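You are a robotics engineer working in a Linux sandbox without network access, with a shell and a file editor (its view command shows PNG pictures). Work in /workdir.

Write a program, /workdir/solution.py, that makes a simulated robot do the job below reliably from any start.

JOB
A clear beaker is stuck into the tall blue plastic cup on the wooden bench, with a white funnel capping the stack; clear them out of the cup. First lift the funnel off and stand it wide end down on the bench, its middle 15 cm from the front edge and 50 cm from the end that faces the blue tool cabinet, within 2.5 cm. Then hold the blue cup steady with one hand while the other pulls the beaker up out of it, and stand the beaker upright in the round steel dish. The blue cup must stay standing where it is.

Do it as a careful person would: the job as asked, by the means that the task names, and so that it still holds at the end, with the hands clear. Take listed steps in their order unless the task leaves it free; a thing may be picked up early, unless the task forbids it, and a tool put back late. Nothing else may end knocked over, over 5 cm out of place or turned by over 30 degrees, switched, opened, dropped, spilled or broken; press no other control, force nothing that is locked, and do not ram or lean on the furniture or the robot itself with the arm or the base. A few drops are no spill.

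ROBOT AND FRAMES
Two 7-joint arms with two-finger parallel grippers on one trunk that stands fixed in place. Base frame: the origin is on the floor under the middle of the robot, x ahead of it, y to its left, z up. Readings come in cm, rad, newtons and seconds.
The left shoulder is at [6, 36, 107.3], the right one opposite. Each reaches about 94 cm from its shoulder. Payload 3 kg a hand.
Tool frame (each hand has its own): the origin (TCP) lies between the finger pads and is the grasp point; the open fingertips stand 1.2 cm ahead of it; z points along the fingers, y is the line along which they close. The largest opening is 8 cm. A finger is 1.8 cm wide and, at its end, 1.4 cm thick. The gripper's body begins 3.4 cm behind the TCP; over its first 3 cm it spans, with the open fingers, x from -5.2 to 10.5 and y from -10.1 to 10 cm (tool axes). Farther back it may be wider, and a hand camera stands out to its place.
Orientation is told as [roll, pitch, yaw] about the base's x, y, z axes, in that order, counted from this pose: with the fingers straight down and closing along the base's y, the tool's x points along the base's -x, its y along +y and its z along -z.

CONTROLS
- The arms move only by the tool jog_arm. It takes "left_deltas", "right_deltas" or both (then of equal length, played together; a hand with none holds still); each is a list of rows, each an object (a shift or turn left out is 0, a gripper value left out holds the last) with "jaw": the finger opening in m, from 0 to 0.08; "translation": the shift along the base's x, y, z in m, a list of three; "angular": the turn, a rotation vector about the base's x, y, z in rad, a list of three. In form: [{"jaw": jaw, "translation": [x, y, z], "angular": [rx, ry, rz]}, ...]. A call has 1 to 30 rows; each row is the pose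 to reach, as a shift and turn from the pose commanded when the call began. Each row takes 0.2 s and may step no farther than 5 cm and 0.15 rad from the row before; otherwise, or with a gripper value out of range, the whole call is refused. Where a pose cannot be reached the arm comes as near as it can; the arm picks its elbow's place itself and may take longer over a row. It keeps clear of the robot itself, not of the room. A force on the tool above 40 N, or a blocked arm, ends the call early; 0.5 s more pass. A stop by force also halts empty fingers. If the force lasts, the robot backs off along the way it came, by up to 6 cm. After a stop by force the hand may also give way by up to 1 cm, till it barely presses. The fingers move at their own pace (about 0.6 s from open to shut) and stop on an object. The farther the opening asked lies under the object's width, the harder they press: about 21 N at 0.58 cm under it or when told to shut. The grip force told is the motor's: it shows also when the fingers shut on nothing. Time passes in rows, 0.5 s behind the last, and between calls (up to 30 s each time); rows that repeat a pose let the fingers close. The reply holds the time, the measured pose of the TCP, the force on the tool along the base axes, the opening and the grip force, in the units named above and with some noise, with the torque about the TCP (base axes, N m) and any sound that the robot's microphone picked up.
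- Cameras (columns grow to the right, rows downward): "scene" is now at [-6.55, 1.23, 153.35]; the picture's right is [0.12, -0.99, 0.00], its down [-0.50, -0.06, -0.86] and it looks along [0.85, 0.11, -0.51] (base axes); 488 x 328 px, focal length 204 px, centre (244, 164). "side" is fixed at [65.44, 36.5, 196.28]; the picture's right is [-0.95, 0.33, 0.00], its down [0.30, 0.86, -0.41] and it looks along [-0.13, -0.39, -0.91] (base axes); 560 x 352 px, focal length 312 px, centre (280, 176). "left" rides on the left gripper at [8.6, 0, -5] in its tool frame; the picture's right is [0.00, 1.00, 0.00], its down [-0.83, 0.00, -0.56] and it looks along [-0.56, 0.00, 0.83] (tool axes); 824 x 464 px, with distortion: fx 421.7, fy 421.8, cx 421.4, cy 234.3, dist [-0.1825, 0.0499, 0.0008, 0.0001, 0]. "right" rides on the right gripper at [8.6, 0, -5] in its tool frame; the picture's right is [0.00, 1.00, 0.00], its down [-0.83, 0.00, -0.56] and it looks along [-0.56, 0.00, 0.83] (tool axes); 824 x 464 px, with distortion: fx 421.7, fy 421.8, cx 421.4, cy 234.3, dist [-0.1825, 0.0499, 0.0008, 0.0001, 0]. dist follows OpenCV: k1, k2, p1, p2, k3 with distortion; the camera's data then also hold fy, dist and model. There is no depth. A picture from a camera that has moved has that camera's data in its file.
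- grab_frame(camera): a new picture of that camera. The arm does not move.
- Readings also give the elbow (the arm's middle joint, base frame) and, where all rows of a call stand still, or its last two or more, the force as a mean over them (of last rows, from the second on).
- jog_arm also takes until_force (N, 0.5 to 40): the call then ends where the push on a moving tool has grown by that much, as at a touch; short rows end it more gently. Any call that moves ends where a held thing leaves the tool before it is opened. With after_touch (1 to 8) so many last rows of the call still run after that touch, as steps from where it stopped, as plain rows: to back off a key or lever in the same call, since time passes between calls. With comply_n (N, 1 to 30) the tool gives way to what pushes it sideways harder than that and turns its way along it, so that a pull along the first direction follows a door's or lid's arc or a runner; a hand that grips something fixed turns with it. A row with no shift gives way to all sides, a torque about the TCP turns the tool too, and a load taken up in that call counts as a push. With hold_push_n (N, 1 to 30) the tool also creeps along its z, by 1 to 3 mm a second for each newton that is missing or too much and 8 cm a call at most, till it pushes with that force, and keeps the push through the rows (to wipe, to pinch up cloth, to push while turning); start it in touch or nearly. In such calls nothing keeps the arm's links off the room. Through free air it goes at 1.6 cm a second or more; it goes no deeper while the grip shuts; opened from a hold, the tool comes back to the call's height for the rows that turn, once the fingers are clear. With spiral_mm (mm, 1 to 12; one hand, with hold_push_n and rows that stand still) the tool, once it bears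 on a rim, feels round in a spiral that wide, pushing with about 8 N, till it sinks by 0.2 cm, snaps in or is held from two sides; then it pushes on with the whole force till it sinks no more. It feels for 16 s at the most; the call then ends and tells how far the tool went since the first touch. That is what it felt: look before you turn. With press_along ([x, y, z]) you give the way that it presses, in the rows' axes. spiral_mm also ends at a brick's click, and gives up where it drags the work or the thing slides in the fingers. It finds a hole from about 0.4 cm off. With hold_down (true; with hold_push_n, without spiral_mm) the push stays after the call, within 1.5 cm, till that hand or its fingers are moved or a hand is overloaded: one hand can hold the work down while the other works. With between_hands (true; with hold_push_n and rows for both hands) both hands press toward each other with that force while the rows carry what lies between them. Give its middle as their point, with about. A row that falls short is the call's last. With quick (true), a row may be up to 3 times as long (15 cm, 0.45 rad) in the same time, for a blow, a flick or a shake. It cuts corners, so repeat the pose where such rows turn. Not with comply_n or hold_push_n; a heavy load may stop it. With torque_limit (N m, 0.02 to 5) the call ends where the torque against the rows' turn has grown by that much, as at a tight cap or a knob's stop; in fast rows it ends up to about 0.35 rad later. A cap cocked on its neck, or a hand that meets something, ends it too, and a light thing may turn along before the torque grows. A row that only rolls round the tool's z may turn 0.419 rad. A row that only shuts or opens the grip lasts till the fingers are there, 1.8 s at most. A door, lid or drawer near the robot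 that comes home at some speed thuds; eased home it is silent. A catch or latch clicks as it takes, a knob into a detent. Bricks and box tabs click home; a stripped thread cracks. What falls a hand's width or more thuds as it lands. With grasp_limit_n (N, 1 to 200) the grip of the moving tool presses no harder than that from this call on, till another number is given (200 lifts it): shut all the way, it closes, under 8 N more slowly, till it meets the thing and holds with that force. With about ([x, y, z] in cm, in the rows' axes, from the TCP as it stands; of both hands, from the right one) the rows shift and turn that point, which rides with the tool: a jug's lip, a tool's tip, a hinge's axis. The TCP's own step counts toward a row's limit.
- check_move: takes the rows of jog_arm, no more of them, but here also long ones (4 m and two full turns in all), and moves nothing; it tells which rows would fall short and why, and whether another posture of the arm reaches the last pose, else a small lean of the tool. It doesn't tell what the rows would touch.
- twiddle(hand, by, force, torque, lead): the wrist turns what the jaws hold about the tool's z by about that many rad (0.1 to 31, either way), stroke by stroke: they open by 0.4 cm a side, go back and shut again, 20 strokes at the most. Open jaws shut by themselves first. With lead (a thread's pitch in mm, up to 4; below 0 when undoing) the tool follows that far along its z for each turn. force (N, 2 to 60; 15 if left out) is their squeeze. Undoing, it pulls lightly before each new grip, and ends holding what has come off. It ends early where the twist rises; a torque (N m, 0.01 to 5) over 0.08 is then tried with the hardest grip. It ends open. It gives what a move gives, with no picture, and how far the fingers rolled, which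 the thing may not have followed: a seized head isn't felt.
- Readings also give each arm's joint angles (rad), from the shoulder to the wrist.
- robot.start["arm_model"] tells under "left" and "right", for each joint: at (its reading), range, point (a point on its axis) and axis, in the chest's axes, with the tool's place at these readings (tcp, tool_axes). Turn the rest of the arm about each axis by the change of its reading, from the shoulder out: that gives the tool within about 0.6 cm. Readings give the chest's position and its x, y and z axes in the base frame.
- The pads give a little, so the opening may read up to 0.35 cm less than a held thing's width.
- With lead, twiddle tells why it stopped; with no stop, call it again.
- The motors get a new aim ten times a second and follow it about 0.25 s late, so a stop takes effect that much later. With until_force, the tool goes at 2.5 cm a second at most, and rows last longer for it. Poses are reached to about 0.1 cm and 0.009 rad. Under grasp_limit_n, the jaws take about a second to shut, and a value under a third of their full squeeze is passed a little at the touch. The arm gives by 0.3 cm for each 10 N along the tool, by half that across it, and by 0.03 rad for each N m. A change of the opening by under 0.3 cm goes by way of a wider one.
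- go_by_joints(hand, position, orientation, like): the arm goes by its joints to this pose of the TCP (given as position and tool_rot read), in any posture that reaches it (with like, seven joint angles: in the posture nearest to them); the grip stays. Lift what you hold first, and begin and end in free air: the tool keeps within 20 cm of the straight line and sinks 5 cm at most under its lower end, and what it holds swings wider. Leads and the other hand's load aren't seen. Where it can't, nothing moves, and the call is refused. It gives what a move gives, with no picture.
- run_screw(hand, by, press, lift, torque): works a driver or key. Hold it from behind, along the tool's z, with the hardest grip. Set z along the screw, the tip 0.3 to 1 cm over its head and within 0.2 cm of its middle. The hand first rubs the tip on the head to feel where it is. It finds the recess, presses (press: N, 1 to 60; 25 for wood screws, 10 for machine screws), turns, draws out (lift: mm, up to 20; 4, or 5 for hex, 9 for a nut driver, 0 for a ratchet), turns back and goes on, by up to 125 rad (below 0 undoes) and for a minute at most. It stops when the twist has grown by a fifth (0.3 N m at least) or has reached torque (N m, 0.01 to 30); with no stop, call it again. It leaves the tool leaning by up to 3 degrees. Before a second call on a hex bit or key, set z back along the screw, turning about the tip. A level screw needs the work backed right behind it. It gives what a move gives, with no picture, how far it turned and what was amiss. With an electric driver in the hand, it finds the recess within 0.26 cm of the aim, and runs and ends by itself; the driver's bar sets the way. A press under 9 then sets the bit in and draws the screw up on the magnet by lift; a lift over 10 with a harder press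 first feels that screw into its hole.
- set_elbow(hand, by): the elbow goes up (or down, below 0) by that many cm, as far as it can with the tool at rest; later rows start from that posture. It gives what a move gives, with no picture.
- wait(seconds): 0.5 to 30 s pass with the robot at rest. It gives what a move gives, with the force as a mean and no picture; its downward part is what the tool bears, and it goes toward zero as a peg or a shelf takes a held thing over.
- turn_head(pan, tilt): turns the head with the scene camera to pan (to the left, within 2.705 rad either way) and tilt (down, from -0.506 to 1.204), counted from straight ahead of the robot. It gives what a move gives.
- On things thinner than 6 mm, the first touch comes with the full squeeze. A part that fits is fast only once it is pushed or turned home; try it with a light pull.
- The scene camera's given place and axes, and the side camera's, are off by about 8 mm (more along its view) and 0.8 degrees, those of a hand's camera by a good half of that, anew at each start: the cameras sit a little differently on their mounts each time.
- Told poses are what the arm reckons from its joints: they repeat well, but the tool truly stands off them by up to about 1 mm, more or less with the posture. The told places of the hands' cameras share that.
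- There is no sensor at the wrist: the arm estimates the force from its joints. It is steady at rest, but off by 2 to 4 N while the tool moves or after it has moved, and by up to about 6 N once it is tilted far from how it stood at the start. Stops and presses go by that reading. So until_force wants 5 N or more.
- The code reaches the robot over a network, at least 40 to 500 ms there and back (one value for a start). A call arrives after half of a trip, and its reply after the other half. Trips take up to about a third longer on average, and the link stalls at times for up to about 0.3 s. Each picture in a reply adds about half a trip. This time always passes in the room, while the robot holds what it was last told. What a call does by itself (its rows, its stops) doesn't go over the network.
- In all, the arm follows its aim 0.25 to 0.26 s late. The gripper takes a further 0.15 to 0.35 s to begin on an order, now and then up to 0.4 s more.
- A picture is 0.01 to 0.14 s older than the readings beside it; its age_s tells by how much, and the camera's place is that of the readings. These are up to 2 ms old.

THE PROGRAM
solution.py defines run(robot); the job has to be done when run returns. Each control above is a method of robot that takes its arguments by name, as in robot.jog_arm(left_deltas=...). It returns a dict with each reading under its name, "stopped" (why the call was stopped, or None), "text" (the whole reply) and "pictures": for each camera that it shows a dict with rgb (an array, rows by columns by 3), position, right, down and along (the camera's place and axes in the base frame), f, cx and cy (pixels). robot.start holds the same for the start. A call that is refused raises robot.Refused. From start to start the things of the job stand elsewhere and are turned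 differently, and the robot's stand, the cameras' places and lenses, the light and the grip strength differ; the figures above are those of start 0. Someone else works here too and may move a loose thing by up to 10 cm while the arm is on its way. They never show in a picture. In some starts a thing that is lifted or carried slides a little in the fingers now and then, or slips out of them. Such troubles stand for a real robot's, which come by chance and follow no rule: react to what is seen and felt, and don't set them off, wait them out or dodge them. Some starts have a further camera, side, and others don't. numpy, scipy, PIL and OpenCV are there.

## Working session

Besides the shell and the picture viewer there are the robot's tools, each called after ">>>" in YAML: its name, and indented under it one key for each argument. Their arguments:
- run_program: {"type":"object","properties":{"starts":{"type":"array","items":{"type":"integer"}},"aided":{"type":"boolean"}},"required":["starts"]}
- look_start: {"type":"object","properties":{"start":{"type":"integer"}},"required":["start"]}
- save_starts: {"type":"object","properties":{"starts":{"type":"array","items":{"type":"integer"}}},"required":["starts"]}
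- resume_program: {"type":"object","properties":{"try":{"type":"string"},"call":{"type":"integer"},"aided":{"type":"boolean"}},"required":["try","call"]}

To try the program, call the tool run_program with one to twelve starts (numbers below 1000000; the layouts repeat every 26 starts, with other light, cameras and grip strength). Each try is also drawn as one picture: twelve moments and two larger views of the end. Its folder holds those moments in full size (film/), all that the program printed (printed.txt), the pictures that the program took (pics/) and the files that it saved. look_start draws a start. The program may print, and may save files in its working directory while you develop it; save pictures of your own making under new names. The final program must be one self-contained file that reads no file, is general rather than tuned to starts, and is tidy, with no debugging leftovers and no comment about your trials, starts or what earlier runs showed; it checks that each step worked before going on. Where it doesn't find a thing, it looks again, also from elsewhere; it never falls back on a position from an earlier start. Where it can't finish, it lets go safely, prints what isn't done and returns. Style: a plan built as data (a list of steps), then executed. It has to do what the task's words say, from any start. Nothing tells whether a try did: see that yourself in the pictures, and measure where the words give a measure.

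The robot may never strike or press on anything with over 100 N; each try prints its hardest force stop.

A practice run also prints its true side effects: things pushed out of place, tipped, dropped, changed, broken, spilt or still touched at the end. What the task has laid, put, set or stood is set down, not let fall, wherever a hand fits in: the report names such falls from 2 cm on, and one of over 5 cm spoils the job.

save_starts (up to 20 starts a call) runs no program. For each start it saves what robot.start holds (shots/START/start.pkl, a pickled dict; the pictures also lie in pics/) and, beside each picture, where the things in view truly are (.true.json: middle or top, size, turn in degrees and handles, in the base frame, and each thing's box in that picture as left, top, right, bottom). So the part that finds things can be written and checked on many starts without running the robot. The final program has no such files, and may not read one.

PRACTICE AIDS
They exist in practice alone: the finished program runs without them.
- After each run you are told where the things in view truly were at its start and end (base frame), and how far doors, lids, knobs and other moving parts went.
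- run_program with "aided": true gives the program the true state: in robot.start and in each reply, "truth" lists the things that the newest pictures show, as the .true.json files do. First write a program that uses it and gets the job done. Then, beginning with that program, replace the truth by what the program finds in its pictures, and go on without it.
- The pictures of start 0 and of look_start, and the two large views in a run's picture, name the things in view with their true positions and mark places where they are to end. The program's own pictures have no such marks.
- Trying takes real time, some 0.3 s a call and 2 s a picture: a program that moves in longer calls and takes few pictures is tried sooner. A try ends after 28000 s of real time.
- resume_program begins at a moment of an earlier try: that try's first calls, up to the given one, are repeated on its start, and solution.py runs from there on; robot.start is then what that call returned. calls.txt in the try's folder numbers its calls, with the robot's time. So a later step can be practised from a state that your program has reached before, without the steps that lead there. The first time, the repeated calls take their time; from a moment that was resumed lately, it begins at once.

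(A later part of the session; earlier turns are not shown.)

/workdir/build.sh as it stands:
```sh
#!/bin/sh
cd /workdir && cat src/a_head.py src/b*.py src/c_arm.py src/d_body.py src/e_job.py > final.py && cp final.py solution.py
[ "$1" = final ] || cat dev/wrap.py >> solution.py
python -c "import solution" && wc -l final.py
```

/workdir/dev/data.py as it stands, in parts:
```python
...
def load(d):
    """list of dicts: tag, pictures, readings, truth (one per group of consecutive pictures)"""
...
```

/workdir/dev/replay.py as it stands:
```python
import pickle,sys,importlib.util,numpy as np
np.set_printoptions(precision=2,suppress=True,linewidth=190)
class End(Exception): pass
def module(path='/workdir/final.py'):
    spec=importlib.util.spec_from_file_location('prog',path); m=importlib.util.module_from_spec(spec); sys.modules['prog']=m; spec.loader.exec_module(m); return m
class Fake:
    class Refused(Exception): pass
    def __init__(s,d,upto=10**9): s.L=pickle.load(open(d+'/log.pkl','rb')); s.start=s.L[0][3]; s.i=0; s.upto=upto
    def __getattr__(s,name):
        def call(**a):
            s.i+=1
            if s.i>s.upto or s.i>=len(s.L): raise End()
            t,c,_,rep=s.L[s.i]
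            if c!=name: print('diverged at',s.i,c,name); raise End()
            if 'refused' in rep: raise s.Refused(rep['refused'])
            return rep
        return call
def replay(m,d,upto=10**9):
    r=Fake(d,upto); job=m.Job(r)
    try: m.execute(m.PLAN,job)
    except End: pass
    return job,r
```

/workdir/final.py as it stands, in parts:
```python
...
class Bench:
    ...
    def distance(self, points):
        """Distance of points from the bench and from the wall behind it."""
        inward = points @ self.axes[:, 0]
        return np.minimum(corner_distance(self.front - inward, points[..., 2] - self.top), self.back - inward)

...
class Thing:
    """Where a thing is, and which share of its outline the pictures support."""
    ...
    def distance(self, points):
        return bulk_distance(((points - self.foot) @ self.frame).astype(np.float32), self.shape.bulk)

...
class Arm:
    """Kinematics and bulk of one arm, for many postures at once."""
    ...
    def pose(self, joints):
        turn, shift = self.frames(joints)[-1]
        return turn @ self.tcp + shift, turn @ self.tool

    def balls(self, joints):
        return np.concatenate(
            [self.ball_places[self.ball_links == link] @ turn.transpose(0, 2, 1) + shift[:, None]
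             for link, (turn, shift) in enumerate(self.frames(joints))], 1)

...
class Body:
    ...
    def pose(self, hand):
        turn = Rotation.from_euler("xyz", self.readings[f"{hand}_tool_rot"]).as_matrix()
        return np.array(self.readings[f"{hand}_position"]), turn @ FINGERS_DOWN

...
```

View /workdir/dev/s145.png

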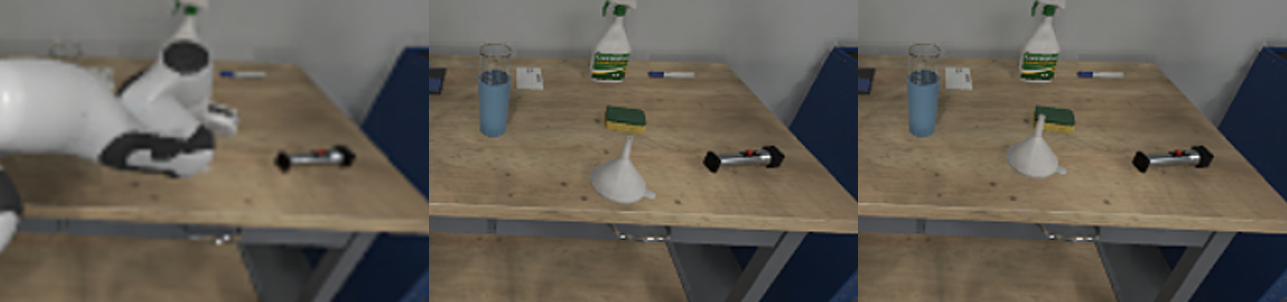

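```bash
cd /workdir && cp solution.py dev/v012.py && ./build.sh && cat dev/show.py
```

```text
1499 final.py
import sys,pickle,numpy as np
np.set_printoptions(precision=1,suppress=True)
L=pickle.load(open(sys.argv[1]+'/log.pkl','rb'))
for i in range(int(sys.argv[2]),min(int(sys.argv[3])+1,len(L))):
    t,c,a,r=L[i]
    if c=='grab_frame': continue
    rows=a.get('left_deltas') or a.get('right_deltas') or [{}]
    print(i,t[:14],c,'L' if 'left_deltas' in a else 'R' if 'right_deltas' in a else a.get('hand',''),len(rows),np.array(rows[-1].get('translation',[]))*100,rows[-1].get('jaw',''),{k:v for k,v in a.items() if k.startswith(('until','grasp','comply'))},*[f"| {np.array(r[h+'_position'])} F{np.array(r[h+'_contact_force'])} w{r[h+'_gripper_width']} g{r[h+'_grasp_force']}" for h in('left','right') if h+'_position' in r], (r.get('stopped') or '')[:90])
```

>>> run_program:
  starts: [145]

```text
start 145: the program ran to its end; ended at 148 s after 69 calls; force stops 0; side effects: none; picture: runs/025_start145/film.png
truly, at the start (base frame, cm): funnel middle [73.8, -0.4, 115.2], turned -114.0 degrees; side bench top top [81.5, 0.0, 90.0], turned -90.0 degrees; water cup middle [74.2, 0.5, 97.5], turned -114.0 degrees; lab beaker middle [74.3, 0.7, 107.3], turned -114.0 degrees; steel dish middle [64.6, 41.9, 93.0], turned -122.0 degrees
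truly, at the end (base frame, cm): funnel middle [63.6, -26.1, 96.2], turned -106.0 degrees; side bench top top [81.5, 0.0, 90.0], turned -90.0 degrees; water cup middle [73.9, 0.2, 97.5], turned -111.0 degrees; lab beaker middle [64.6, 42.0, 95.1], turned -108.0 degrees; steel dish middle [64.6, 41.9, 93.0], turned -122.0 degrees
truly, parts that move: spray bottle trigger turns from 0 (shut) to 20 (open) degrees: -0 at the start, -0 to -0 on the way, -0 at the end; right side bench drawer slides from 0 (shut) to 415 (open) mm: 0 at the start, 0 to 0 on the way, 0 at the end; torch switch slides from 0 (shut) to 10 (open) mm: 0 at the start, 0 to 0 on the way, 0 at the end; left side bench drawer slides from 0 (shut) to 415 (open) mm: 0 at the start, 0 to 0 on the way, 0 at the end
Done: the funnel stands on its place and the beaker in the dish.
```

```bash
cd /workdir && cat > solution.py <<'E'
def run(robot):
    s = robot.start
    print({k: s[k] for k in s if k.startswith("left") and ("position" in k or "angles" in k or "width" in k or "rot" in k)})
E
```

```text
(no output)
```

>>> resume_program:
  try: "runs/024_start145"
  call: 24

```text
start 145: the program ran to its end; ended at 54 s after 0 calls; force stops 0; side effects: none; picture: runs/026_start145/film.png
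truly, at the start (base frame, cm): funnel middle [73.8, -0.4, 115.2], turned -114.0 degrees; side bench top top [81.5, 0.0, 90.0], turned -90.0 degrees; water cup middle [74.2, 0.5, 97.5], turned -114.0 degrees; lab beaker middle [74.3, 0.7, 107.3], turned -114.0 degrees; steel dish middle [64.6, 41.9, 93.0], turned -122.0 degrees
truly, at the end (base frame, cm): funnel middle [63.4, -26.1, 96.3], turned -113.0 degrees; side bench top top [81.5, 0.0, 90.0], turned -90.0 degrees; water cup middle [74.2, 0.5, 97.5], turned -114.0 degrees; lab beaker middle [74.3, 0.7, 107.3], turned -114.0 degrees; steel dish middle [64.6, 41.9, 93.0], turned -122.0 degrees; sponge middle [78.0, -33.0, 91.6]; right side bench drawer middle [68.8, -32.9, 77.8], slid to 0.0 (shut 0.0, open 41.5); torch switch middle [64.1, -56.4, 94.0], slid to 0.0 (shut 0.0, open 1.0); torch middle [64.0, -55.9, 91.9], turned -80.0 degrees; spray bottle trigger middle [101.0, -29.3, 112.5], turned to -0.0 degrees (shut 0.0, open 20.0); spray bottle middle [101.0, -33.0, 103.5], turned -90.0 degrees
truly, parts that move: spray bottle trigger turns from 0 (shut) to 20 (open) degrees: -0 at the start, -0 to -0 on the way, -0 at the end; right side bench drawer slides from 0 (shut) to 415 (open) mm: 0 at the start, 0 to 0 on the way, 0 at the end; torch switch slides from 0 (shut) to 10 (open) mm: 0 at the start, 0 to 0 on the way, 0 at the end
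{'left_position': [59.2, -22.6, 108.64], 'left_tool_rot': [-0.002, -0.59, -0.471], 'left_gripper_width': 7.99, 'left_joint angles': [1.026, 0.522, -0.211, 1.504, -0.202, 0.585, 0.538]}
```

>>> resume_program:
  try: "runs/024_start145"
  call: 25

```text
start 145: the program ran to its end; ended at 56 s after 0 calls; force stops 0; side effects: none; picture: runs/027_start145/film.png
truly, at the start (base frame, cm): funnel middle [73.8, -0.4, 115.2], turned -114.0 degrees; side bench top top [81.5, 0.0, 90.0], turned -90.0 degrees; water cup middle [74.2, 0.5, 97.5], turned -114.0 degrees; lab beaker middle [74.3, 0.7, 107.3], turned -114.0 degrees; steel dish middle [64.6, 41.9, 93.0], turned -122.0 degrees
truly, at the end (base frame, cm): funnel middle [56.3, -27.4, 96.2], turned -116.0 degrees; side bench top top [81.5, 0.0, 90.0], turned -90.0 degrees; water cup middle [74.2, 0.5, 97.5], turned -114.0 degrees; lab beaker middle [74.3, 0.7, 107.3], turned -114.0 degrees; steel dish middle [64.6, 41.9, 93.0], turned -122.0 degrees
truly, parts that move: right side bench drawer slides from 0 (shut) to 415 (open) mm: 0 at the start, 0 to 0 on the way, 0 at the end; torch switch slides from 0 (shut) to 10 (open) mm: 0 at the start, 0 to 0 on the way, 0 at the end; spray bottle trigger turns from 0 (shut) to 20 (open) degrees: -0 at the start, -0 to -0 on the way, -0 at the end
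{'left_position': [60.63, 16.96, 130.77], 'left_tool_rot': [0.075, -0.384, -0.299], 'left_gripper_width': 7.99, 'left_joint angles': [0.614, -0.155, -0.225, 1.756, -0.155, 1.164, 0.134]}
```

>>> resume_program:
  try: "runs/024_start145"
  call: 26

```text
start 145: the program ran to its end; ended at 58 s after 0 calls; force stops 0; side effects: none; picture: runs/028_start145/film.png
truly, at the start (base frame, cm): funnel middle [73.8, -0.4, 115.2], turned -114.0 degrees; side bench top top [81.5, 0.0, 90.0], turned -90.0 degrees; water cup middle [74.2, 0.5, 97.5], turned -114.0 degrees; lab beaker middle [74.3, 0.7, 107.3], turned -114.0 degrees; steel dish middle [64.6, 41.9, 93.0], turned -122.0 degrees
truly, at the end (base frame, cm): funnel middle [56.3, -27.4, 96.2], turned -116.0 degrees; side bench top top [81.5, 0.0, 90.0], turned -90.0 degrees; water cup middle [74.2, 0.5, 97.5], turned -114.0 degrees; lab beaker middle [74.3, 0.7, 107.3], turned -114.0 degrees; steel dish middle [64.6, 41.9, 93.0], turned -122.0 degrees
truly, parts that move: right side bench drawer slides from 0 (shut) to 415 (open) mm: 0 at the start, 0 to 0 on the way, 0 at the end; torch switch slides from 0 (shut) to 10 (open) mm: 0 at the start, 0 to 0 on the way, 0 at the end; spray bottle trigger turns from 0 (shut) to 20 (open) degrees: -0 at the start, -0 to -0 on the way, -0 at the end
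{'left_position': [34.02, 42.01, 137.97], 'left_tool_rot': [0.002, -0.215, -0.25], 'left_gripper_width': 7.99, 'left_joint angles': [0.145, -0.833, -0.192, 2.011, -0.093, 1.742, -0.276]}
```

```bash
cd /workdir && cp dev/v012.py solution.py && cmp final.py solution.py && echo restored
```

```text
restored
```

```bash
cd /workdir && python - <<'E'
import sys,pickle,numpy as np; sys.path.insert(0,'dev')
from replay import *
m=module(); L=pickle.load(open('runs/025_start145/log.pkl','rb')); arm=m.Arm('left',L[0][3])
a=np.array([1.026,0.522,-0.211,1.504,-0.202,0.585,0.538]); b=np.array([0.614,-0.155,-0.225,1.756,-0.155,1.164,0.134])
q=np.linspace(a,b,11); f=m.Thing(m.FUNNEL,np.array([63.8,-25.1,90.]))
print('tcp',arm.pose(q)[0].round(1).tolist())
print('gap',(f.distance(arm.balls(q))-arm.radii).min(1).round(1))
E
cmp final.py solution.py && echo same
```

```text
tcp [[59.2, -22.6, 108.6], [60.9, -18.8, 111.4], [62.3, -15.0, 114.1], [63.4, -11.0, 116.7], [64.0, -6.9, 119.1], [64.4, -2.8, 121.4], [64.3, 1.2, 123.6], [63.9, 5.3, 125.6], [63.1, 9.3, 127.4], [62.1, 13.2, 129.2], [60.7, 16.9, 130.7]]
gap [ 7.1  8.3 11.3 15.2 19.4 23.7 28.1 32.4 36.6 40.8 44.8]
same
```

>>> run_program:
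  starts: [154,155,156,157,158,159,160]

```text
start 154: the program ran to its end; ended at 129 s after 70 calls; force stops 0; side effects: none; picture: runs/029_start154/film.png
truly, at the start (base frame, cm): funnel middle [70.1, -8.4, 115.2], turned -19.0 degrees; side bench top top [81.5, -5.0, 90.0], turned -90.0 degrees; water cup middle [69.2, -8.0, 97.5], turned -19.0 degrees; lab beaker middle [69.0, -8.0, 107.3], turned -19.0 degrees; steel dish middle [66.6, 31.0, 93.0], turned -91.0 degrees
truly, at the end (base frame, cm): funnel middle [65.1, -30.1, 96.2], turned -18.0 degrees; side bench top top [81.5, -5.0, 90.0], turned -90.0 degrees; water cup middle [69.2, -8.0, 97.5], turned -19.0 degrees; lab beaker middle [66.6, 31.1, 95.1], turned -19.0 degrees; steel dish middle [66.6, 31.0, 93.0], turned -91.0 degrees
truly, parts that move: spray bottle trigger turns from 0 (shut) to 20 (open) degrees: -0 at the start, -0 to -0 on the way, -0 at the end; right side bench drawer slides from 0 (shut) to 415 (open) mm: 0 at the start, 0 to 0 on the way, 0 at the end; torch switch slides from 0 (shut) to 10 (open) mm: 0 at the start, 0 to 0 on the way, 0 at the end; left side bench drawer slides from 0 (shut) to 415 (open) mm: 0 at the start, 0 to 0 on the way, 0 at the end
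Done: the funnel stands on its place and the beaker in the dish.

start 155: the program ran to its end; ended at 133 s after 73 calls; force stops 0; side effects: none; picture: runs/029_start155/film.png
truly, at the start (base frame, cm): funnel middle [80.2, -10.4, 115.2], turned 150.0 degrees; side bench top top [81.5, -5.0, 90.0], turned -90.0 degrees; water cup middle [81.1, -10.9, 97.5], turned 150.0 degrees; lab beaker middle [81.2, -11.0, 107.3], turned 150.0 degrees; steel dish middle [58.2, 28.6, 93.0], turned -85.0 degrees
truly, at the end (base frame, cm): funnel middle [63.9, -29.9, 96.2], turned 151.0 degrees; side bench top top [81.5, -5.0, 90.0], turned -90.0 degrees; water cup middle [81.1, -10.9, 97.5], turned 150.0 degrees; lab beaker middle [58.5, 28.7, 95.1], turned 157.0 degrees; steel dish middle [58.2, 28.6, 93.0], turned -85.0 degrees
truly, parts that move: spray bottle trigger turns from 0 (shut) to 20 (open) degrees: -0 at the start, -0 to -0 on the way, -0 at the end; right side bench drawer slides from 0 (shut) to 415 (open) mm: 0 at the start, 0 to 0 on the way, 0 at the end; torch switch slides from 0 (shut) to 10 (open) mm: 0 at the start, 0 to 0 on the way, 0 at the end; left side bench drawer slides from 0 (shut) to 415 (open) mm: 0 at the start, 0 to 0 on the way, 0 at the end
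Done: the funnel stands on its place and the beaker in the dish.

start 156: the program ran to its end; ended at 140 s after 71 calls; force stops 0; side effects: none; picture: runs/029_start156/film.png
truly, at the start (base frame, cm): funnel middle [73.4, -8.8, 115.2], turned -110.0 degrees; side bench top top [81.5, 0.0, 90.0], turned -90.0 degrees; water cup middle [73.7, -7.9, 97.5], turned -110.0 degrees; lab beaker middle [73.8, -7.7, 107.3], turned -110.0 degrees; steel dish middle [59.9, 27.4, 93.0], turned -77.0 degrees
truly, at the end (base frame, cm): funnel middle [63.8, -26.0, 96.2], turned -110.0 degrees; side bench top top [81.5, 0.0, 90.0], turned -90.0 degrees; water cup middle [73.7, -7.9, 97.5], turned -110.0 degrees; lab beaker middle [60.2, 27.7, 95.1], turned -105.0 degrees; steel dish middle [59.9, 27.4, 93.0], turned -77.0 degrees
truly, parts that move: spray bottle trigger turns from 0 (shut) to 20 (open) degrees: -0 at the start, -0 to -0 on the way, -0 at the end; right side bench drawer slides from 0 (shut) to 415 (open) mm: 0 at the start, 0 to 0 on the way, 0 at the end; torch switch slides from 0 (shut) to 10 (open) mm: 0 at the start, 0 to 0 on the way, 0 at the end; left side bench drawer slides from 0 (shut) to 415 (open) mm: 0 at the start, 0 to 0 on the way, 0 at the end
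Done: the funnel stands on its place and the beaker in the dish.

start 157: the program ran to its end; ended at 185 s after 84 calls; force stops 0; side effects: none; picture: runs/029_start157/film.png
truly, at the start (base frame, cm): funnel middle [56.3, 10.9, 115.2], turned 19.0 degrees; side bench top top [81.5, 0.0, 90.0], turned -90.0 degrees; water cup middle [55.3, 10.6, 97.5], turned 19.0 degrees; lab beaker middle [55.1, 10.5, 107.3], turned 19.0 degrees; steel dish middle [66.1, 26.3, 93.0], turned -70.0 degrees
truly, at the end (base frame, cm): funnel middle [65.0, -24.8, 96.2], turned 28.0 degrees; side bench top top [81.5, 0.0, 90.0], turned -90.0 degrees; water cup middle [55.4, 10.6, 97.5], turned 19.0 degrees; lab beaker middle [66.2, 26.1, 95.1], turned 18.0 degrees; steel dish middle [66.1, 26.3, 93.0], turned -70.0 degrees
truly, parts that move: right side bench drawer slides from 0 (shut) to 415 (open) mm: 0 at the start, 0 to 0 on the way, 0 at the end; torch switch slides from 0 (shut) to 10 (open) mm: 0 at the start, 0 to 0 on the way, 0 at the end; spray bottle trigger turns from 0 (shut) to 20 (open) degrees: -0 at the start, -0 to -0 on the way, -0 at the end; left side bench drawer slides from 0 (shut) to 415 (open) mm: 0 at the start, 0 to 0 on the way, 0 at the end
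Could not stand the funnel on its place: the funnel has left the fingers.
Done: the funnel stands on its place and the beaker in the dish.

start 158: the program ran to its end; ended at 132 s after 70 calls; force stops 0; side effects: none; picture: runs/029_start158/film.png
truly, at the start (base frame, cm): funnel middle [87.9, 5.4, 115.2], turned -137.0 degrees; side bench top top [81.5, -5.0, 90.0], turned -90.0 degrees; water cup middle [88.6, 6.1, 97.5], turned -137.0 degrees; lab beaker middle [88.7, 6.2, 107.3], turned -137.0 degrees; steel dish middle [73.8, 38.9, 93.0], turned -28.0 degrees
truly, at the end (base frame, cm): funnel middle [63.3, -30.8, 96.2], turned -142.0 degrees; side bench top top [81.5, -5.0, 90.0], turned -90.0 degrees; water cup middle [88.6, 6.1, 97.5], turned -137.0 degrees; lab beaker middle [74.6, 38.8, 95.1], turned -136.0 degrees; steel dish middle [73.8, 38.9, 93.0], turned -28.0 degrees
truly, parts that move: spray bottle trigger turns from 0 (shut) to 20 (open) degrees: -0 at the start, -0 to -0 on the way, -0 at the end; right side bench drawer slides from 0 (shut) to 415 (open) mm: 0 at the start, 0 to 0 on the way, 0 at the end; torch switch slides from 0 (shut) to 10 (open) mm: 0 at the start, 0 to 0 on the way, 0 at the end; left side bench drawer slides from 0 (shut) to 415 (open) mm: 0 at the start, 0 to 0 on the way, 0 at the end
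Done: the funnel stands on its place and the beaker in the dish.

start 159: the program ran to its end; ended at 133 s after 70 calls; force stops 0; side effects: none; picture: runs/029_start159/film.png
truly, at the start (base frame, cm): funnel middle [85.6, 10.8, 115.2], turned 24.0 degrees; side bench top top [86.5, -5.0, 90.0], turned -90.0 degrees; water cup middle [84.7, 10.4, 97.5], turned 24.0 degrees; lab beaker middle [84.5, 10.3, 107.3], turned 24.0 degrees; steel dish middle [59.7, 24.2, 93.0], turned -171.0 degrees
truly, at the end (base frame, cm): funnel middle [69.9, -30.6, 96.2], turned -33.0 degrees; side bench top top [86.5, -5.0, 90.0], turned -90.0 degrees; water cup middle [84.7, 10.4, 97.5], turned 24.0 degrees; lab beaker middle [59.7, 24.1, 95.1], turned 24.0 degrees; steel dish middle [59.7, 24.2, 93.0], turned -171.0 degrees
truly, parts that move: spray bottle trigger turns from 0 (shut) to 20 (open) degrees: -0 at the start, -0 to -0 on the way, -0 at the end; right side bench drawer slides from 0 (shut) to 415 (open) mm: 0 at the start, 0 to 0 on the way, 0 at the end; torch switch slides from 0 (shut) to 10 (open) mm: 0 at the start, 0 to 0 on the way, 0 at the end; left side bench drawer slides from 0 (shut) to 415 (open) mm: 0 at the start, 0 to 0 on the way, 0 at the end
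Done: the funnel stands on its place and the beaker in the dish.

start 160: the program ran to its end; ended at 143 s after 71 calls; force stops 0; side effects: none; picture: runs/029_start160/film.png
truly, at the start (base frame, cm): funnel middle [65.9, -15.0, 115.2], turned -125.0 degrees; side bench top top [81.5, -5.0, 90.0], turned -90.0 degrees; water cup middle [66.5, -14.2, 97.5], turned -125.0 degrees; lab beaker middle [66.6, -14.1, 107.3], turned -125.0 degrees; steel dish middle [73.9, 39.0, 93.0], turned -7.0 degrees
truly, at the end (base frame, cm): funnel middle [63.4, -30.8, 96.2], turned -124.0 degrees; side bench top top [81.5, -5.0, 90.0], turned -90.0 degrees; water cup middle [66.6, -14.2, 97.5], turned -124.0 degrees; lab beaker middle [74.1, 39.0, 95.1], turned -124.0 degrees; steel dish middle [73.9, 39.0, 93.0], turned -7.0 degrees
truly, parts that move: spray bottle trigger turns from 0 (shut) to 20 (open) degrees: -0 at the start, -0 to -0 on the way, -0 at the end; right side bench drawer slides from 0 (shut) to 415 (open) mm: 0 at the start, 0 to 0 on the way, 0 at the end; torch switch slides from 0 (shut) to 10 (open) mm: 0 at the start, 0 to 0 on the way, 0 at the end; left side bench drawer slides from 0 (shut) to 415 (open) mm: 0 at the start, 0 to 0 on the way, 0 at the end
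Done: the funnel stands on its place and the beaker in the dish.
```

>>> run_program:
  starts: [161,162,163,164,165,166,167]

```text
start 161: the program ran to its end; ended at 135 s after 73 calls; force stops 0; side effects: none; picture: runs/030_start161/film.png
truly, at the start (base frame, cm): funnel middle [80.5, 0.8, 115.2], turned -93.0 degrees; side bench top top [81.5, 0.0, 90.0], turned -90.0 degrees; water cup middle [80.6, 1.8, 97.5], turned -93.0 degrees; lab beaker middle [80.6, 1.9, 107.3], turned -93.0 degrees; steel dish middle [63.5, 0.1, 93.0], turned -41.0 degrees
truly, at the end (base frame, cm): funnel middle [64.0, -26.4, 96.2], turned -93.0 degrees; side bench top top [81.5, 0.0, 90.0], turned -90.0 degrees; water cup middle [80.6, 1.8, 97.5], turned -93.0 degrees; lab beaker middle [63.6, 0.2, 95.1], turned -93.0 degrees; steel dish middle [63.5, 0.1, 93.0], turned -41.0 degrees
truly, parts that move: spray bottle trigger turns from 0 (shut) to 20 (open) degrees: -0 at the start, -0 to -0 on the way, -0 at the end; right side bench drawer slides from 0 (shut) to 415 (open) mm: 0 at the start, 0 to 0 on the way, 0 at the end; torch switch slides from 0 (shut) to 10 (open) mm: 0 at the start, 0 to 0 on the way, 0 at the end; left side bench drawer slides from 0 (shut) to 415 (open) mm: 0 at the start, 0 to 0 on the way, 0 at the end
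Done: the funnel stands on its place and the beaker in the dish.

start 162: the program ran to its end; ended at 135 s after 72 calls; force stops 0; side effects: none; picture: runs/030_start162/film.png
truly, at the start (base frame, cm): funnel middle [83.1, -19.5, 115.2], turned -66.0 degrees; side bench top top [81.5, 0.0, 90.0], turned -90.0 degrees; water cup middle [82.7, -18.6, 97.5], turned -66.0 degrees; lab beaker middle [82.6, -18.5, 107.3], turned -66.0 degrees; steel dish middle [75.5, 3.5, 93.0], turned 137.0 degrees
truly, at the end (base frame, cm): funnel middle [64.9, -25.8, 96.2], turned -65.0 degrees; side bench top top [81.5, 0.0, 90.0], turned -90.0 degrees; water cup middle [82.7, -18.6, 97.5], turned -66.0 degrees; lab beaker middle [75.6, 3.6, 95.1], turned -65.0 degrees; steel dish middle [75.5, 3.5, 93.0], turned 137.0 degrees
truly, parts that move: spray bottle trigger turns from 0 (shut) to 20 (open) degrees: -0 at the start, -0 to -0 on the way, -0 at the end; right side bench drawer slides from 0 (shut) to 415 (open) mm: 0 at the start, 0 to 0 on the way, 0 at the end; torch switch slides from 0 (shut) to 10 (open) mm: 0 at the start, 0 to 0 on the way, 0 at the end; left side bench drawer slides from 0 (shut) to 415 (open) mm: 0 at the start, 0 to 0 on the way, 0 at the end
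Done: the funnel stands on its place and the beaker in the dish.

start 163: the program ran to its end; ended at 134 s after 67 calls; force stops 0; side effects: none; picture: runs/030_start163/film.png
truly, at the start (base frame, cm): funnel middle [52.4, 24.4, 115.2], turned -170.0 degrees; side bench top top [81.5, 0.0, 90.0], turned -90.0 degrees; water cup middle [53.4, 24.6, 97.5], turned -170.0 degrees; lab beaker middle [53.6, 24.6, 107.3], turned -170.0 degrees; steel dish middle [58.8, 55.8, 93.0], turned 47.0 degrees
truly, at the end (base frame, cm): funnel middle [63.3, -25.3, 96.2], turned -173.0 degrees; side bench top top [81.5, 0.0, 90.0], turned -90.0 degrees; water cup middle [53.4, 24.6, 97.5], turned -170.0 degrees; lab beaker middle [58.9, 55.8, 95.1], turned -165.0 degrees; steel dish middle [58.8, 55.8, 93.0], turned 47.0 degrees
truly, parts that move: right side bench drawer slides from 0 (shut) to 415 (open) mm: 0 at the start, 0 to 0 on the way, 0 at the end; torch switch slides from 0 (shut) to 10 (open) mm: 0 at the start, 0 to 0 on the way, 0 at the end; spray bottle trigger turns from 0 (shut) to 20 (open) degrees: -0 at the start, -0 to -0 on the way, -0 at the end; left side bench drawer slides from 0 (shut) to 415 (open) mm: 0 at the start, 0 to 0 on the way, 0 at the end
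Done: the funnel stands on its place and the beaker in the dish.

start 164: the program ran to its end; ended at 128 s after 71 calls; force stops 0; side effects: none; picture: runs/030_start164/film.png
truly, at the start (base frame, cm): funnel middle [74.2, -6.5, 115.2], turned -59.0 degrees; side bench top top [81.5, -5.0, 90.0], turned -90.0 degrees; water cup middle [73.7, -5.6, 97.5], turned -59.0 degrees; lab beaker middle [73.6, -5.5, 107.3], turned -59.0 degrees; steel dish middle [69.7, 28.0, 93.0], turned -36.0 degrees
truly, at the end (base frame, cm): funnel middle [64.7, -31.0, 96.2], turned -59.0 degrees; side bench top top [81.5, -5.0, 90.0], turned -90.0 degrees; water cup middle [73.7, -5.6, 97.5], turned -59.0 degrees; lab beaker middle [69.7, 28.1, 95.1], turned -59.0 degrees; steel dish middle [69.7, 28.0, 93.0], turned -36.0 degrees
truly, parts that move: right side bench drawer slides from 0 (shut) to 415 (open) mm: 0 at the start, 0 to 0 on the way, 0 at the end; torch switch slides from 0 (shut) to 10 (open) mm: 0 at the start, 0 to 0 on the way, 0 at the end; spray bottle trigger turns from 0 (shut) to 20 (open) degrees: -0 at the start, -0 to -0 on the way, -0 at the end; left side bench drawer slides from 0 (shut) to 415 (open) mm: 0 at the start, 0 to 0 on the way, 0 at the end
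Done: the funnel stands on its place and the beaker in the dish.

start 165: the program ran to its end; ended at 155 s after 71 calls; force stops 0; side effects: none; picture: runs/030_start165/film.png
truly, at the start (base frame, cm): funnel middle [72.4, -11.7, 115.2], turned -90.0 degrees; side bench top top [81.5, 0.0, 90.0], turned -90.0 degrees; water cup middle [72.4, -10.7, 97.5], turned -90.0 degrees; lab beaker middle [72.4, -10.6, 107.3], turned -90.0 degrees; steel dish middle [84.4, 50.8, 93.0], turned -141.0 degrees
truly, at the end (base frame, cm): funnel middle [64.2, -26.0, 96.2], turned -90.0 degrees; side bench top top [81.5, 0.0, 90.0], turned -90.0 degrees; water cup middle [72.4, -10.7, 97.5], turned -90.0 degrees; lab beaker middle [84.7, 50.8, 95.1], turned -81.0 degrees; steel dish middle [84.4, 50.8, 93.0], turned -141.0 degrees
truly, parts that move: spray bottle trigger turns from 0 (shut) to 20 (open) degrees: -0 at the start, -0 to -0 on the way, -0 at the end; torch switch slides from 0 (shut) to 10 (open) mm: 0 at the start, 0 to 0 on the way, 0 at the end; right side bench drawer slides from 0 (shut) to 415 (open) mm: 0 at the start, 0 to 0 on the way, 0 at the end; left side bench drawer slides from 0 (shut) to 415 (open) mm: 0 at the start, 0 to 0 on the way, 0 at the end
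Done: the funnel stands on its place and the beaker in the dish.

start 166: the program ran to its end; ended at 151 s after 74 calls; force stops 0; side effects: none; picture: runs/030_start166/film.png
truly, at the start (base frame, cm): funnel middle [75.2, 2.5, 115.2], turned -22.0 degrees; side bench top top [86.5, 0.0, 90.0], turned -90.0 degrees; water cup middle [74.3, 2.9, 97.5], turned -22.0 degrees; lab beaker middle [74.1, 3.0, 107.3], turned -22.0 degrees; steel dish middle [79.6, 57.8, 93.0], turned 136.0 degrees
truly, at the end (base frame, cm): funnel middle [70.2, -25.5, 96.2], turned -22.0 degrees; side bench top top [86.5, 0.0, 90.0], turned -90.0 degrees; water cup middle [74.3, 2.9, 97.5], turned -22.0 degrees; lab beaker middle [79.5, 57.7, 95.1], turned 7.0 degrees; steel dish middle [79.6, 57.8, 93.0], turned 136.0 degrees
truly, parts that move: spray bottle trigger turns from 0 (shut) to 20 (open) degrees: -0 at the start, -0 to -0 on the way, -0 at the end; right side bench drawer slides from 0 (shut) to 415 (open) mm: 0 at the start, 0 to 0 on the way, 0 at the end; torch switch slides from 0 (shut) to 10 (open) mm: 0 at the start, 0 to 0 on the way, 0 at the end; left side bench drawer slides from 0 (shut) to 415 (open) mm: 0 at the start, 0 to 0 on the way, 0 at the end
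Done: the funnel stands on its place and the beaker in the dish.

start 167: the program ran to its end; ended at 153 s after 68 calls; force stops 0; side effects: none; picture: runs/030_start167/film.png
truly, at the start (base frame, cm): funnel middle [70.4, 14.5, 115.2], turned -61.0 degrees; side bench top top [81.5, -5.0, 90.0], turned -90.0 degrees; water cup middle [69.9, 15.4, 97.5], turned -61.0 degrees; lab beaker middle [69.8, 15.5, 107.3], turned -61.0 degrees; steel dish middle [77.0, 49.5, 93.0], turned -117.0 degrees
truly, at the end (base frame, cm): funnel middle [63.9, -31.2, 96.2], turned -112.0 degrees; side bench top top [81.5, -5.0, 90.0], turned -90.0 degrees; water cup middle [69.9, 15.4, 97.5], turned -61.0 degrees; lab beaker middle [77.1, 49.7, 95.1], turned -55.0 degrees; steel dish middle [77.0, 49.5, 93.0], turned -117.0 degrees
truly, parts that move: left side bench drawer slides from 0 (shut) to 415 (open) mm: 0 at the start, 0 to 0 on the way, 0 at the end; right side bench drawer slides from 0 (shut) to 415 (open) mm: 0 at the start, 0 to 0 on the way, 0 at the end; torch switch slides from 0 (shut) to 10 (open) mm: 0 at the start, 0 to 0 on the way, 0 at the end; spray bottle trigger turns from 0 (shut) to 20 (open) degrees: -0 at the start, -0 to -0 on the way, -0 at the end
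Done: the funnel stands on its place and the beaker in the dish.
```

View /workdir/runs/029_start157/film.png

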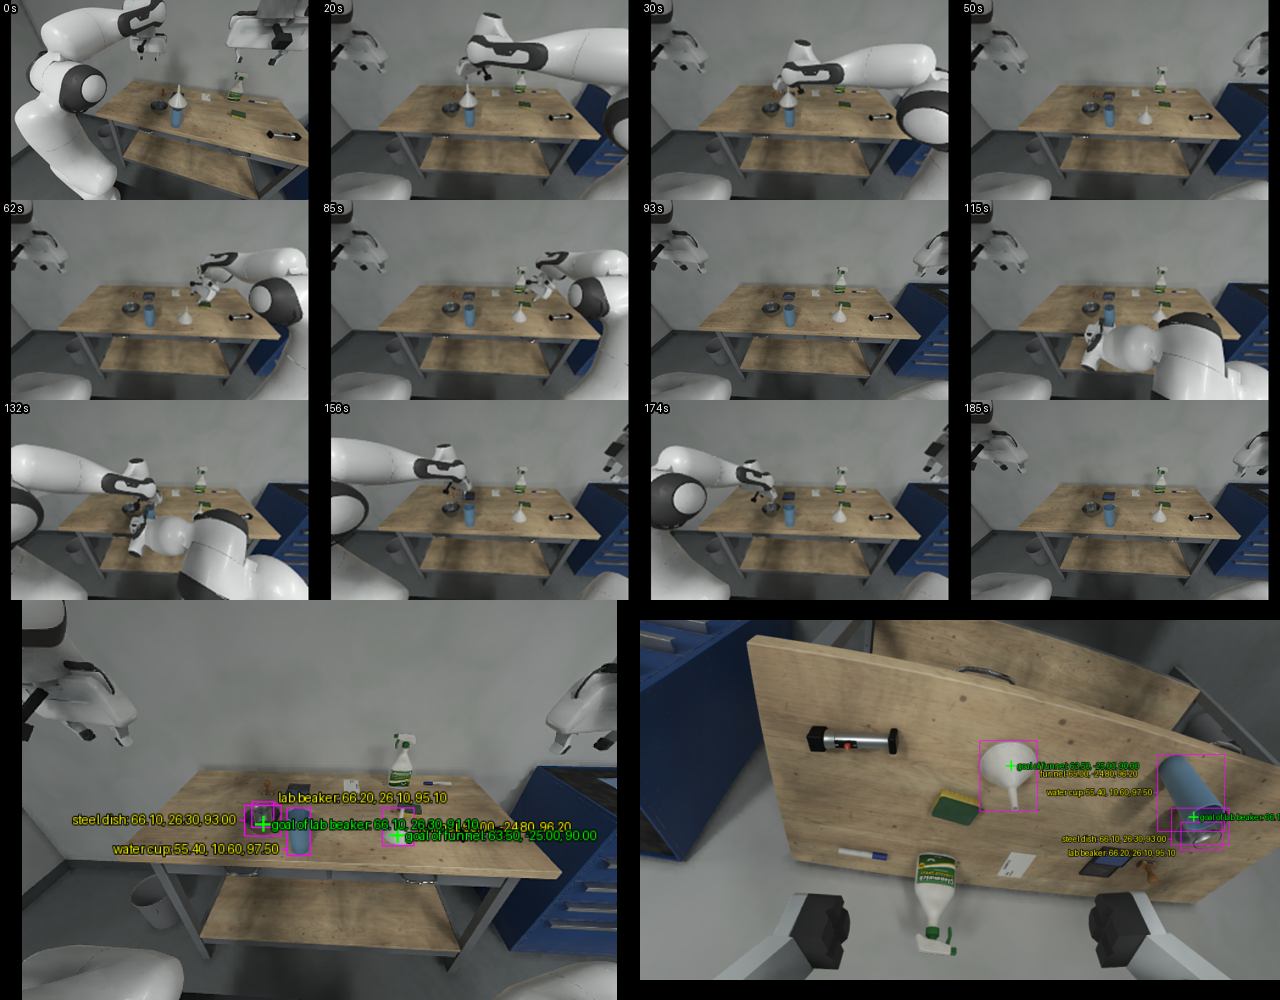

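```bash
cd /workdir && python - <<'E'
import numpy as np
# start: bench middle, funnel end, cup start, cup end, beaker end, dish   (from the runs' true reports)
R={142:(86.5,-5,70.0,-30.5,85.2,-7.1,85.2,-7.1,81.0,42.9,80.8,43.1),143:(86.5,0,70.1,-25.4,62.6,-9.4,62.7,-9.5,62.5,21.2,62.3,21.1),
144:(81.5,0,64.1,-24.3,75.2,-1,74.9,-1.5,61.7,15.4,61.5,15.6),145:(81.5,0,63.5,-25.7,74.2,.5,74.2,.5,64.7,41.9,64.6,41.9),
146:(81.5,0,63.2,-25.4,69.3,2.5,68.9,2.3,55.3,33.6,55.1,33.6),147:(86.5,0,68.0,-25.6,85.7,10.3,85.7,10.3,63.7,44.1,63.3,44.1),
148:(81.5,0,63.7,-26.2,71.3,19,71.3,18.9,56.1,34.6,56.3,34.3),149:(81.5,0,63.5,-24.4,78.7,-3.1,78.6,-2.8,72.5,33.6,72.4,33.7),
150:(81.5,-5,65.0,-30.6,58.8,17.5,59,17.5,71.2,39.6,71.4,39.6),151:(86.5,-5,69.4,-29.1,91.6,4,91.6,4,71.5,32.3,71.3,32.4),
152:(86.5,0,69.4,-26.0,68.4,13.6,68.4,13.6,82.2,39.9,82.3,39.9),153:(81.5,0,63.1,-25.5,64.2,-13.2,64.2,-13.2,60.5,17.1,60.1,17),
154:(81.5,-5,65.1,-30.1,69.2,-8,69.2,-8,66.6,31.1,66.6,31),155:(81.5,-5,63.9,-29.9,81.1,-10.9,81.1,-10.9,58.5,28.7,58.2,28.6),
156:(81.5,0,63.8,-26,73.7,-7.9,73.7,-7.9,60.2,27.7,59.9,27.4),157:(81.5,0,65,-24.8,55.3,10.6,55.4,10.6,66.2,26.1,66.1,26.3),
158:(81.5,-5,63.3,-30.8,88.6,6.1,88.6,6.1,74.6,38.8,73.8,38.9),159:(86.5,-5,69.9,-30.6,84.7,10.4,84.7,10.4,59.7,24.1,59.7,24.2),
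160:(81.5,-5,63.4,-30.8,66.5,-14.2,66.6,-14.2,74.1,39,73.9,39),161:(81.5,0,64,-26.4,80.6,1.8,80.6,1.8,63.6,.2,63.5,.1),
162:(81.5,0,64.9,-25.8,82.7,-18.6,82.7,-18.6,75.6,3.6,75.5,3.5),163:(81.5,0,63.3,-25.3,53.4,24.6,53.4,24.6,58.9,55.8,58.8,55.8),
164:(81.5,-5,64.7,-31,73.7,-5.6,73.7,-5.6,69.7,28.1,69.7,28),165:(81.5,0,64.2,-26,72.4,-10.7,72.4,-10.7,84.7,50.8,84.4,50.8),
166:(86.5,0,70.2,-25.5,74.3,2.9,74.3,2.9,79.5,57.7,79.6,57.8),167:(81.5,-5,63.9,-31.2,69.9,15.4,69.9,15.4,77.1,49.7,77,49.5)}
A=np.array(list(R.values())); n=lambda v:np.linalg.norm(v,axis=1).max().round(2)
print(len(A),'funnel vs mark',n(A[:,2:4]-A[:,:2]-[-18,-25]),'vs words',n(A[:,2:4]-A[:,:2]-[-17.5,-25]),'cup moved',n(A[:,6:8]-A[:,4:6]),'beaker off dish centre',n(A[:,8:10]-A[:,10:]))
E
cmp solution.py runs/030_start167/solution.py && cmp solution.py runs/024_start142/solution.py && echo "solution.py is the tested file"; tail -12 solution.py
```

```text
26 funnel vs mark 1.77 vs words 1.4 cup moved 0.58 beaker off dish centre 0.81
solution.py is the tested file
            setbacks[step] += 1
    return False


def run(robot):
    job = Job(robot)
    if execute(PLAN, job):
        print("Done: the funnel stands on its place and the beaker in the dish.")
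        return
    job.give_up()
    left = [f"standing the {shape.name} in its place" for shape in (FUNNEL, BEAKER) if job.astray(shape)]
    print(f"Not done: {' and '.join(left) or 'the last check'}.")
```

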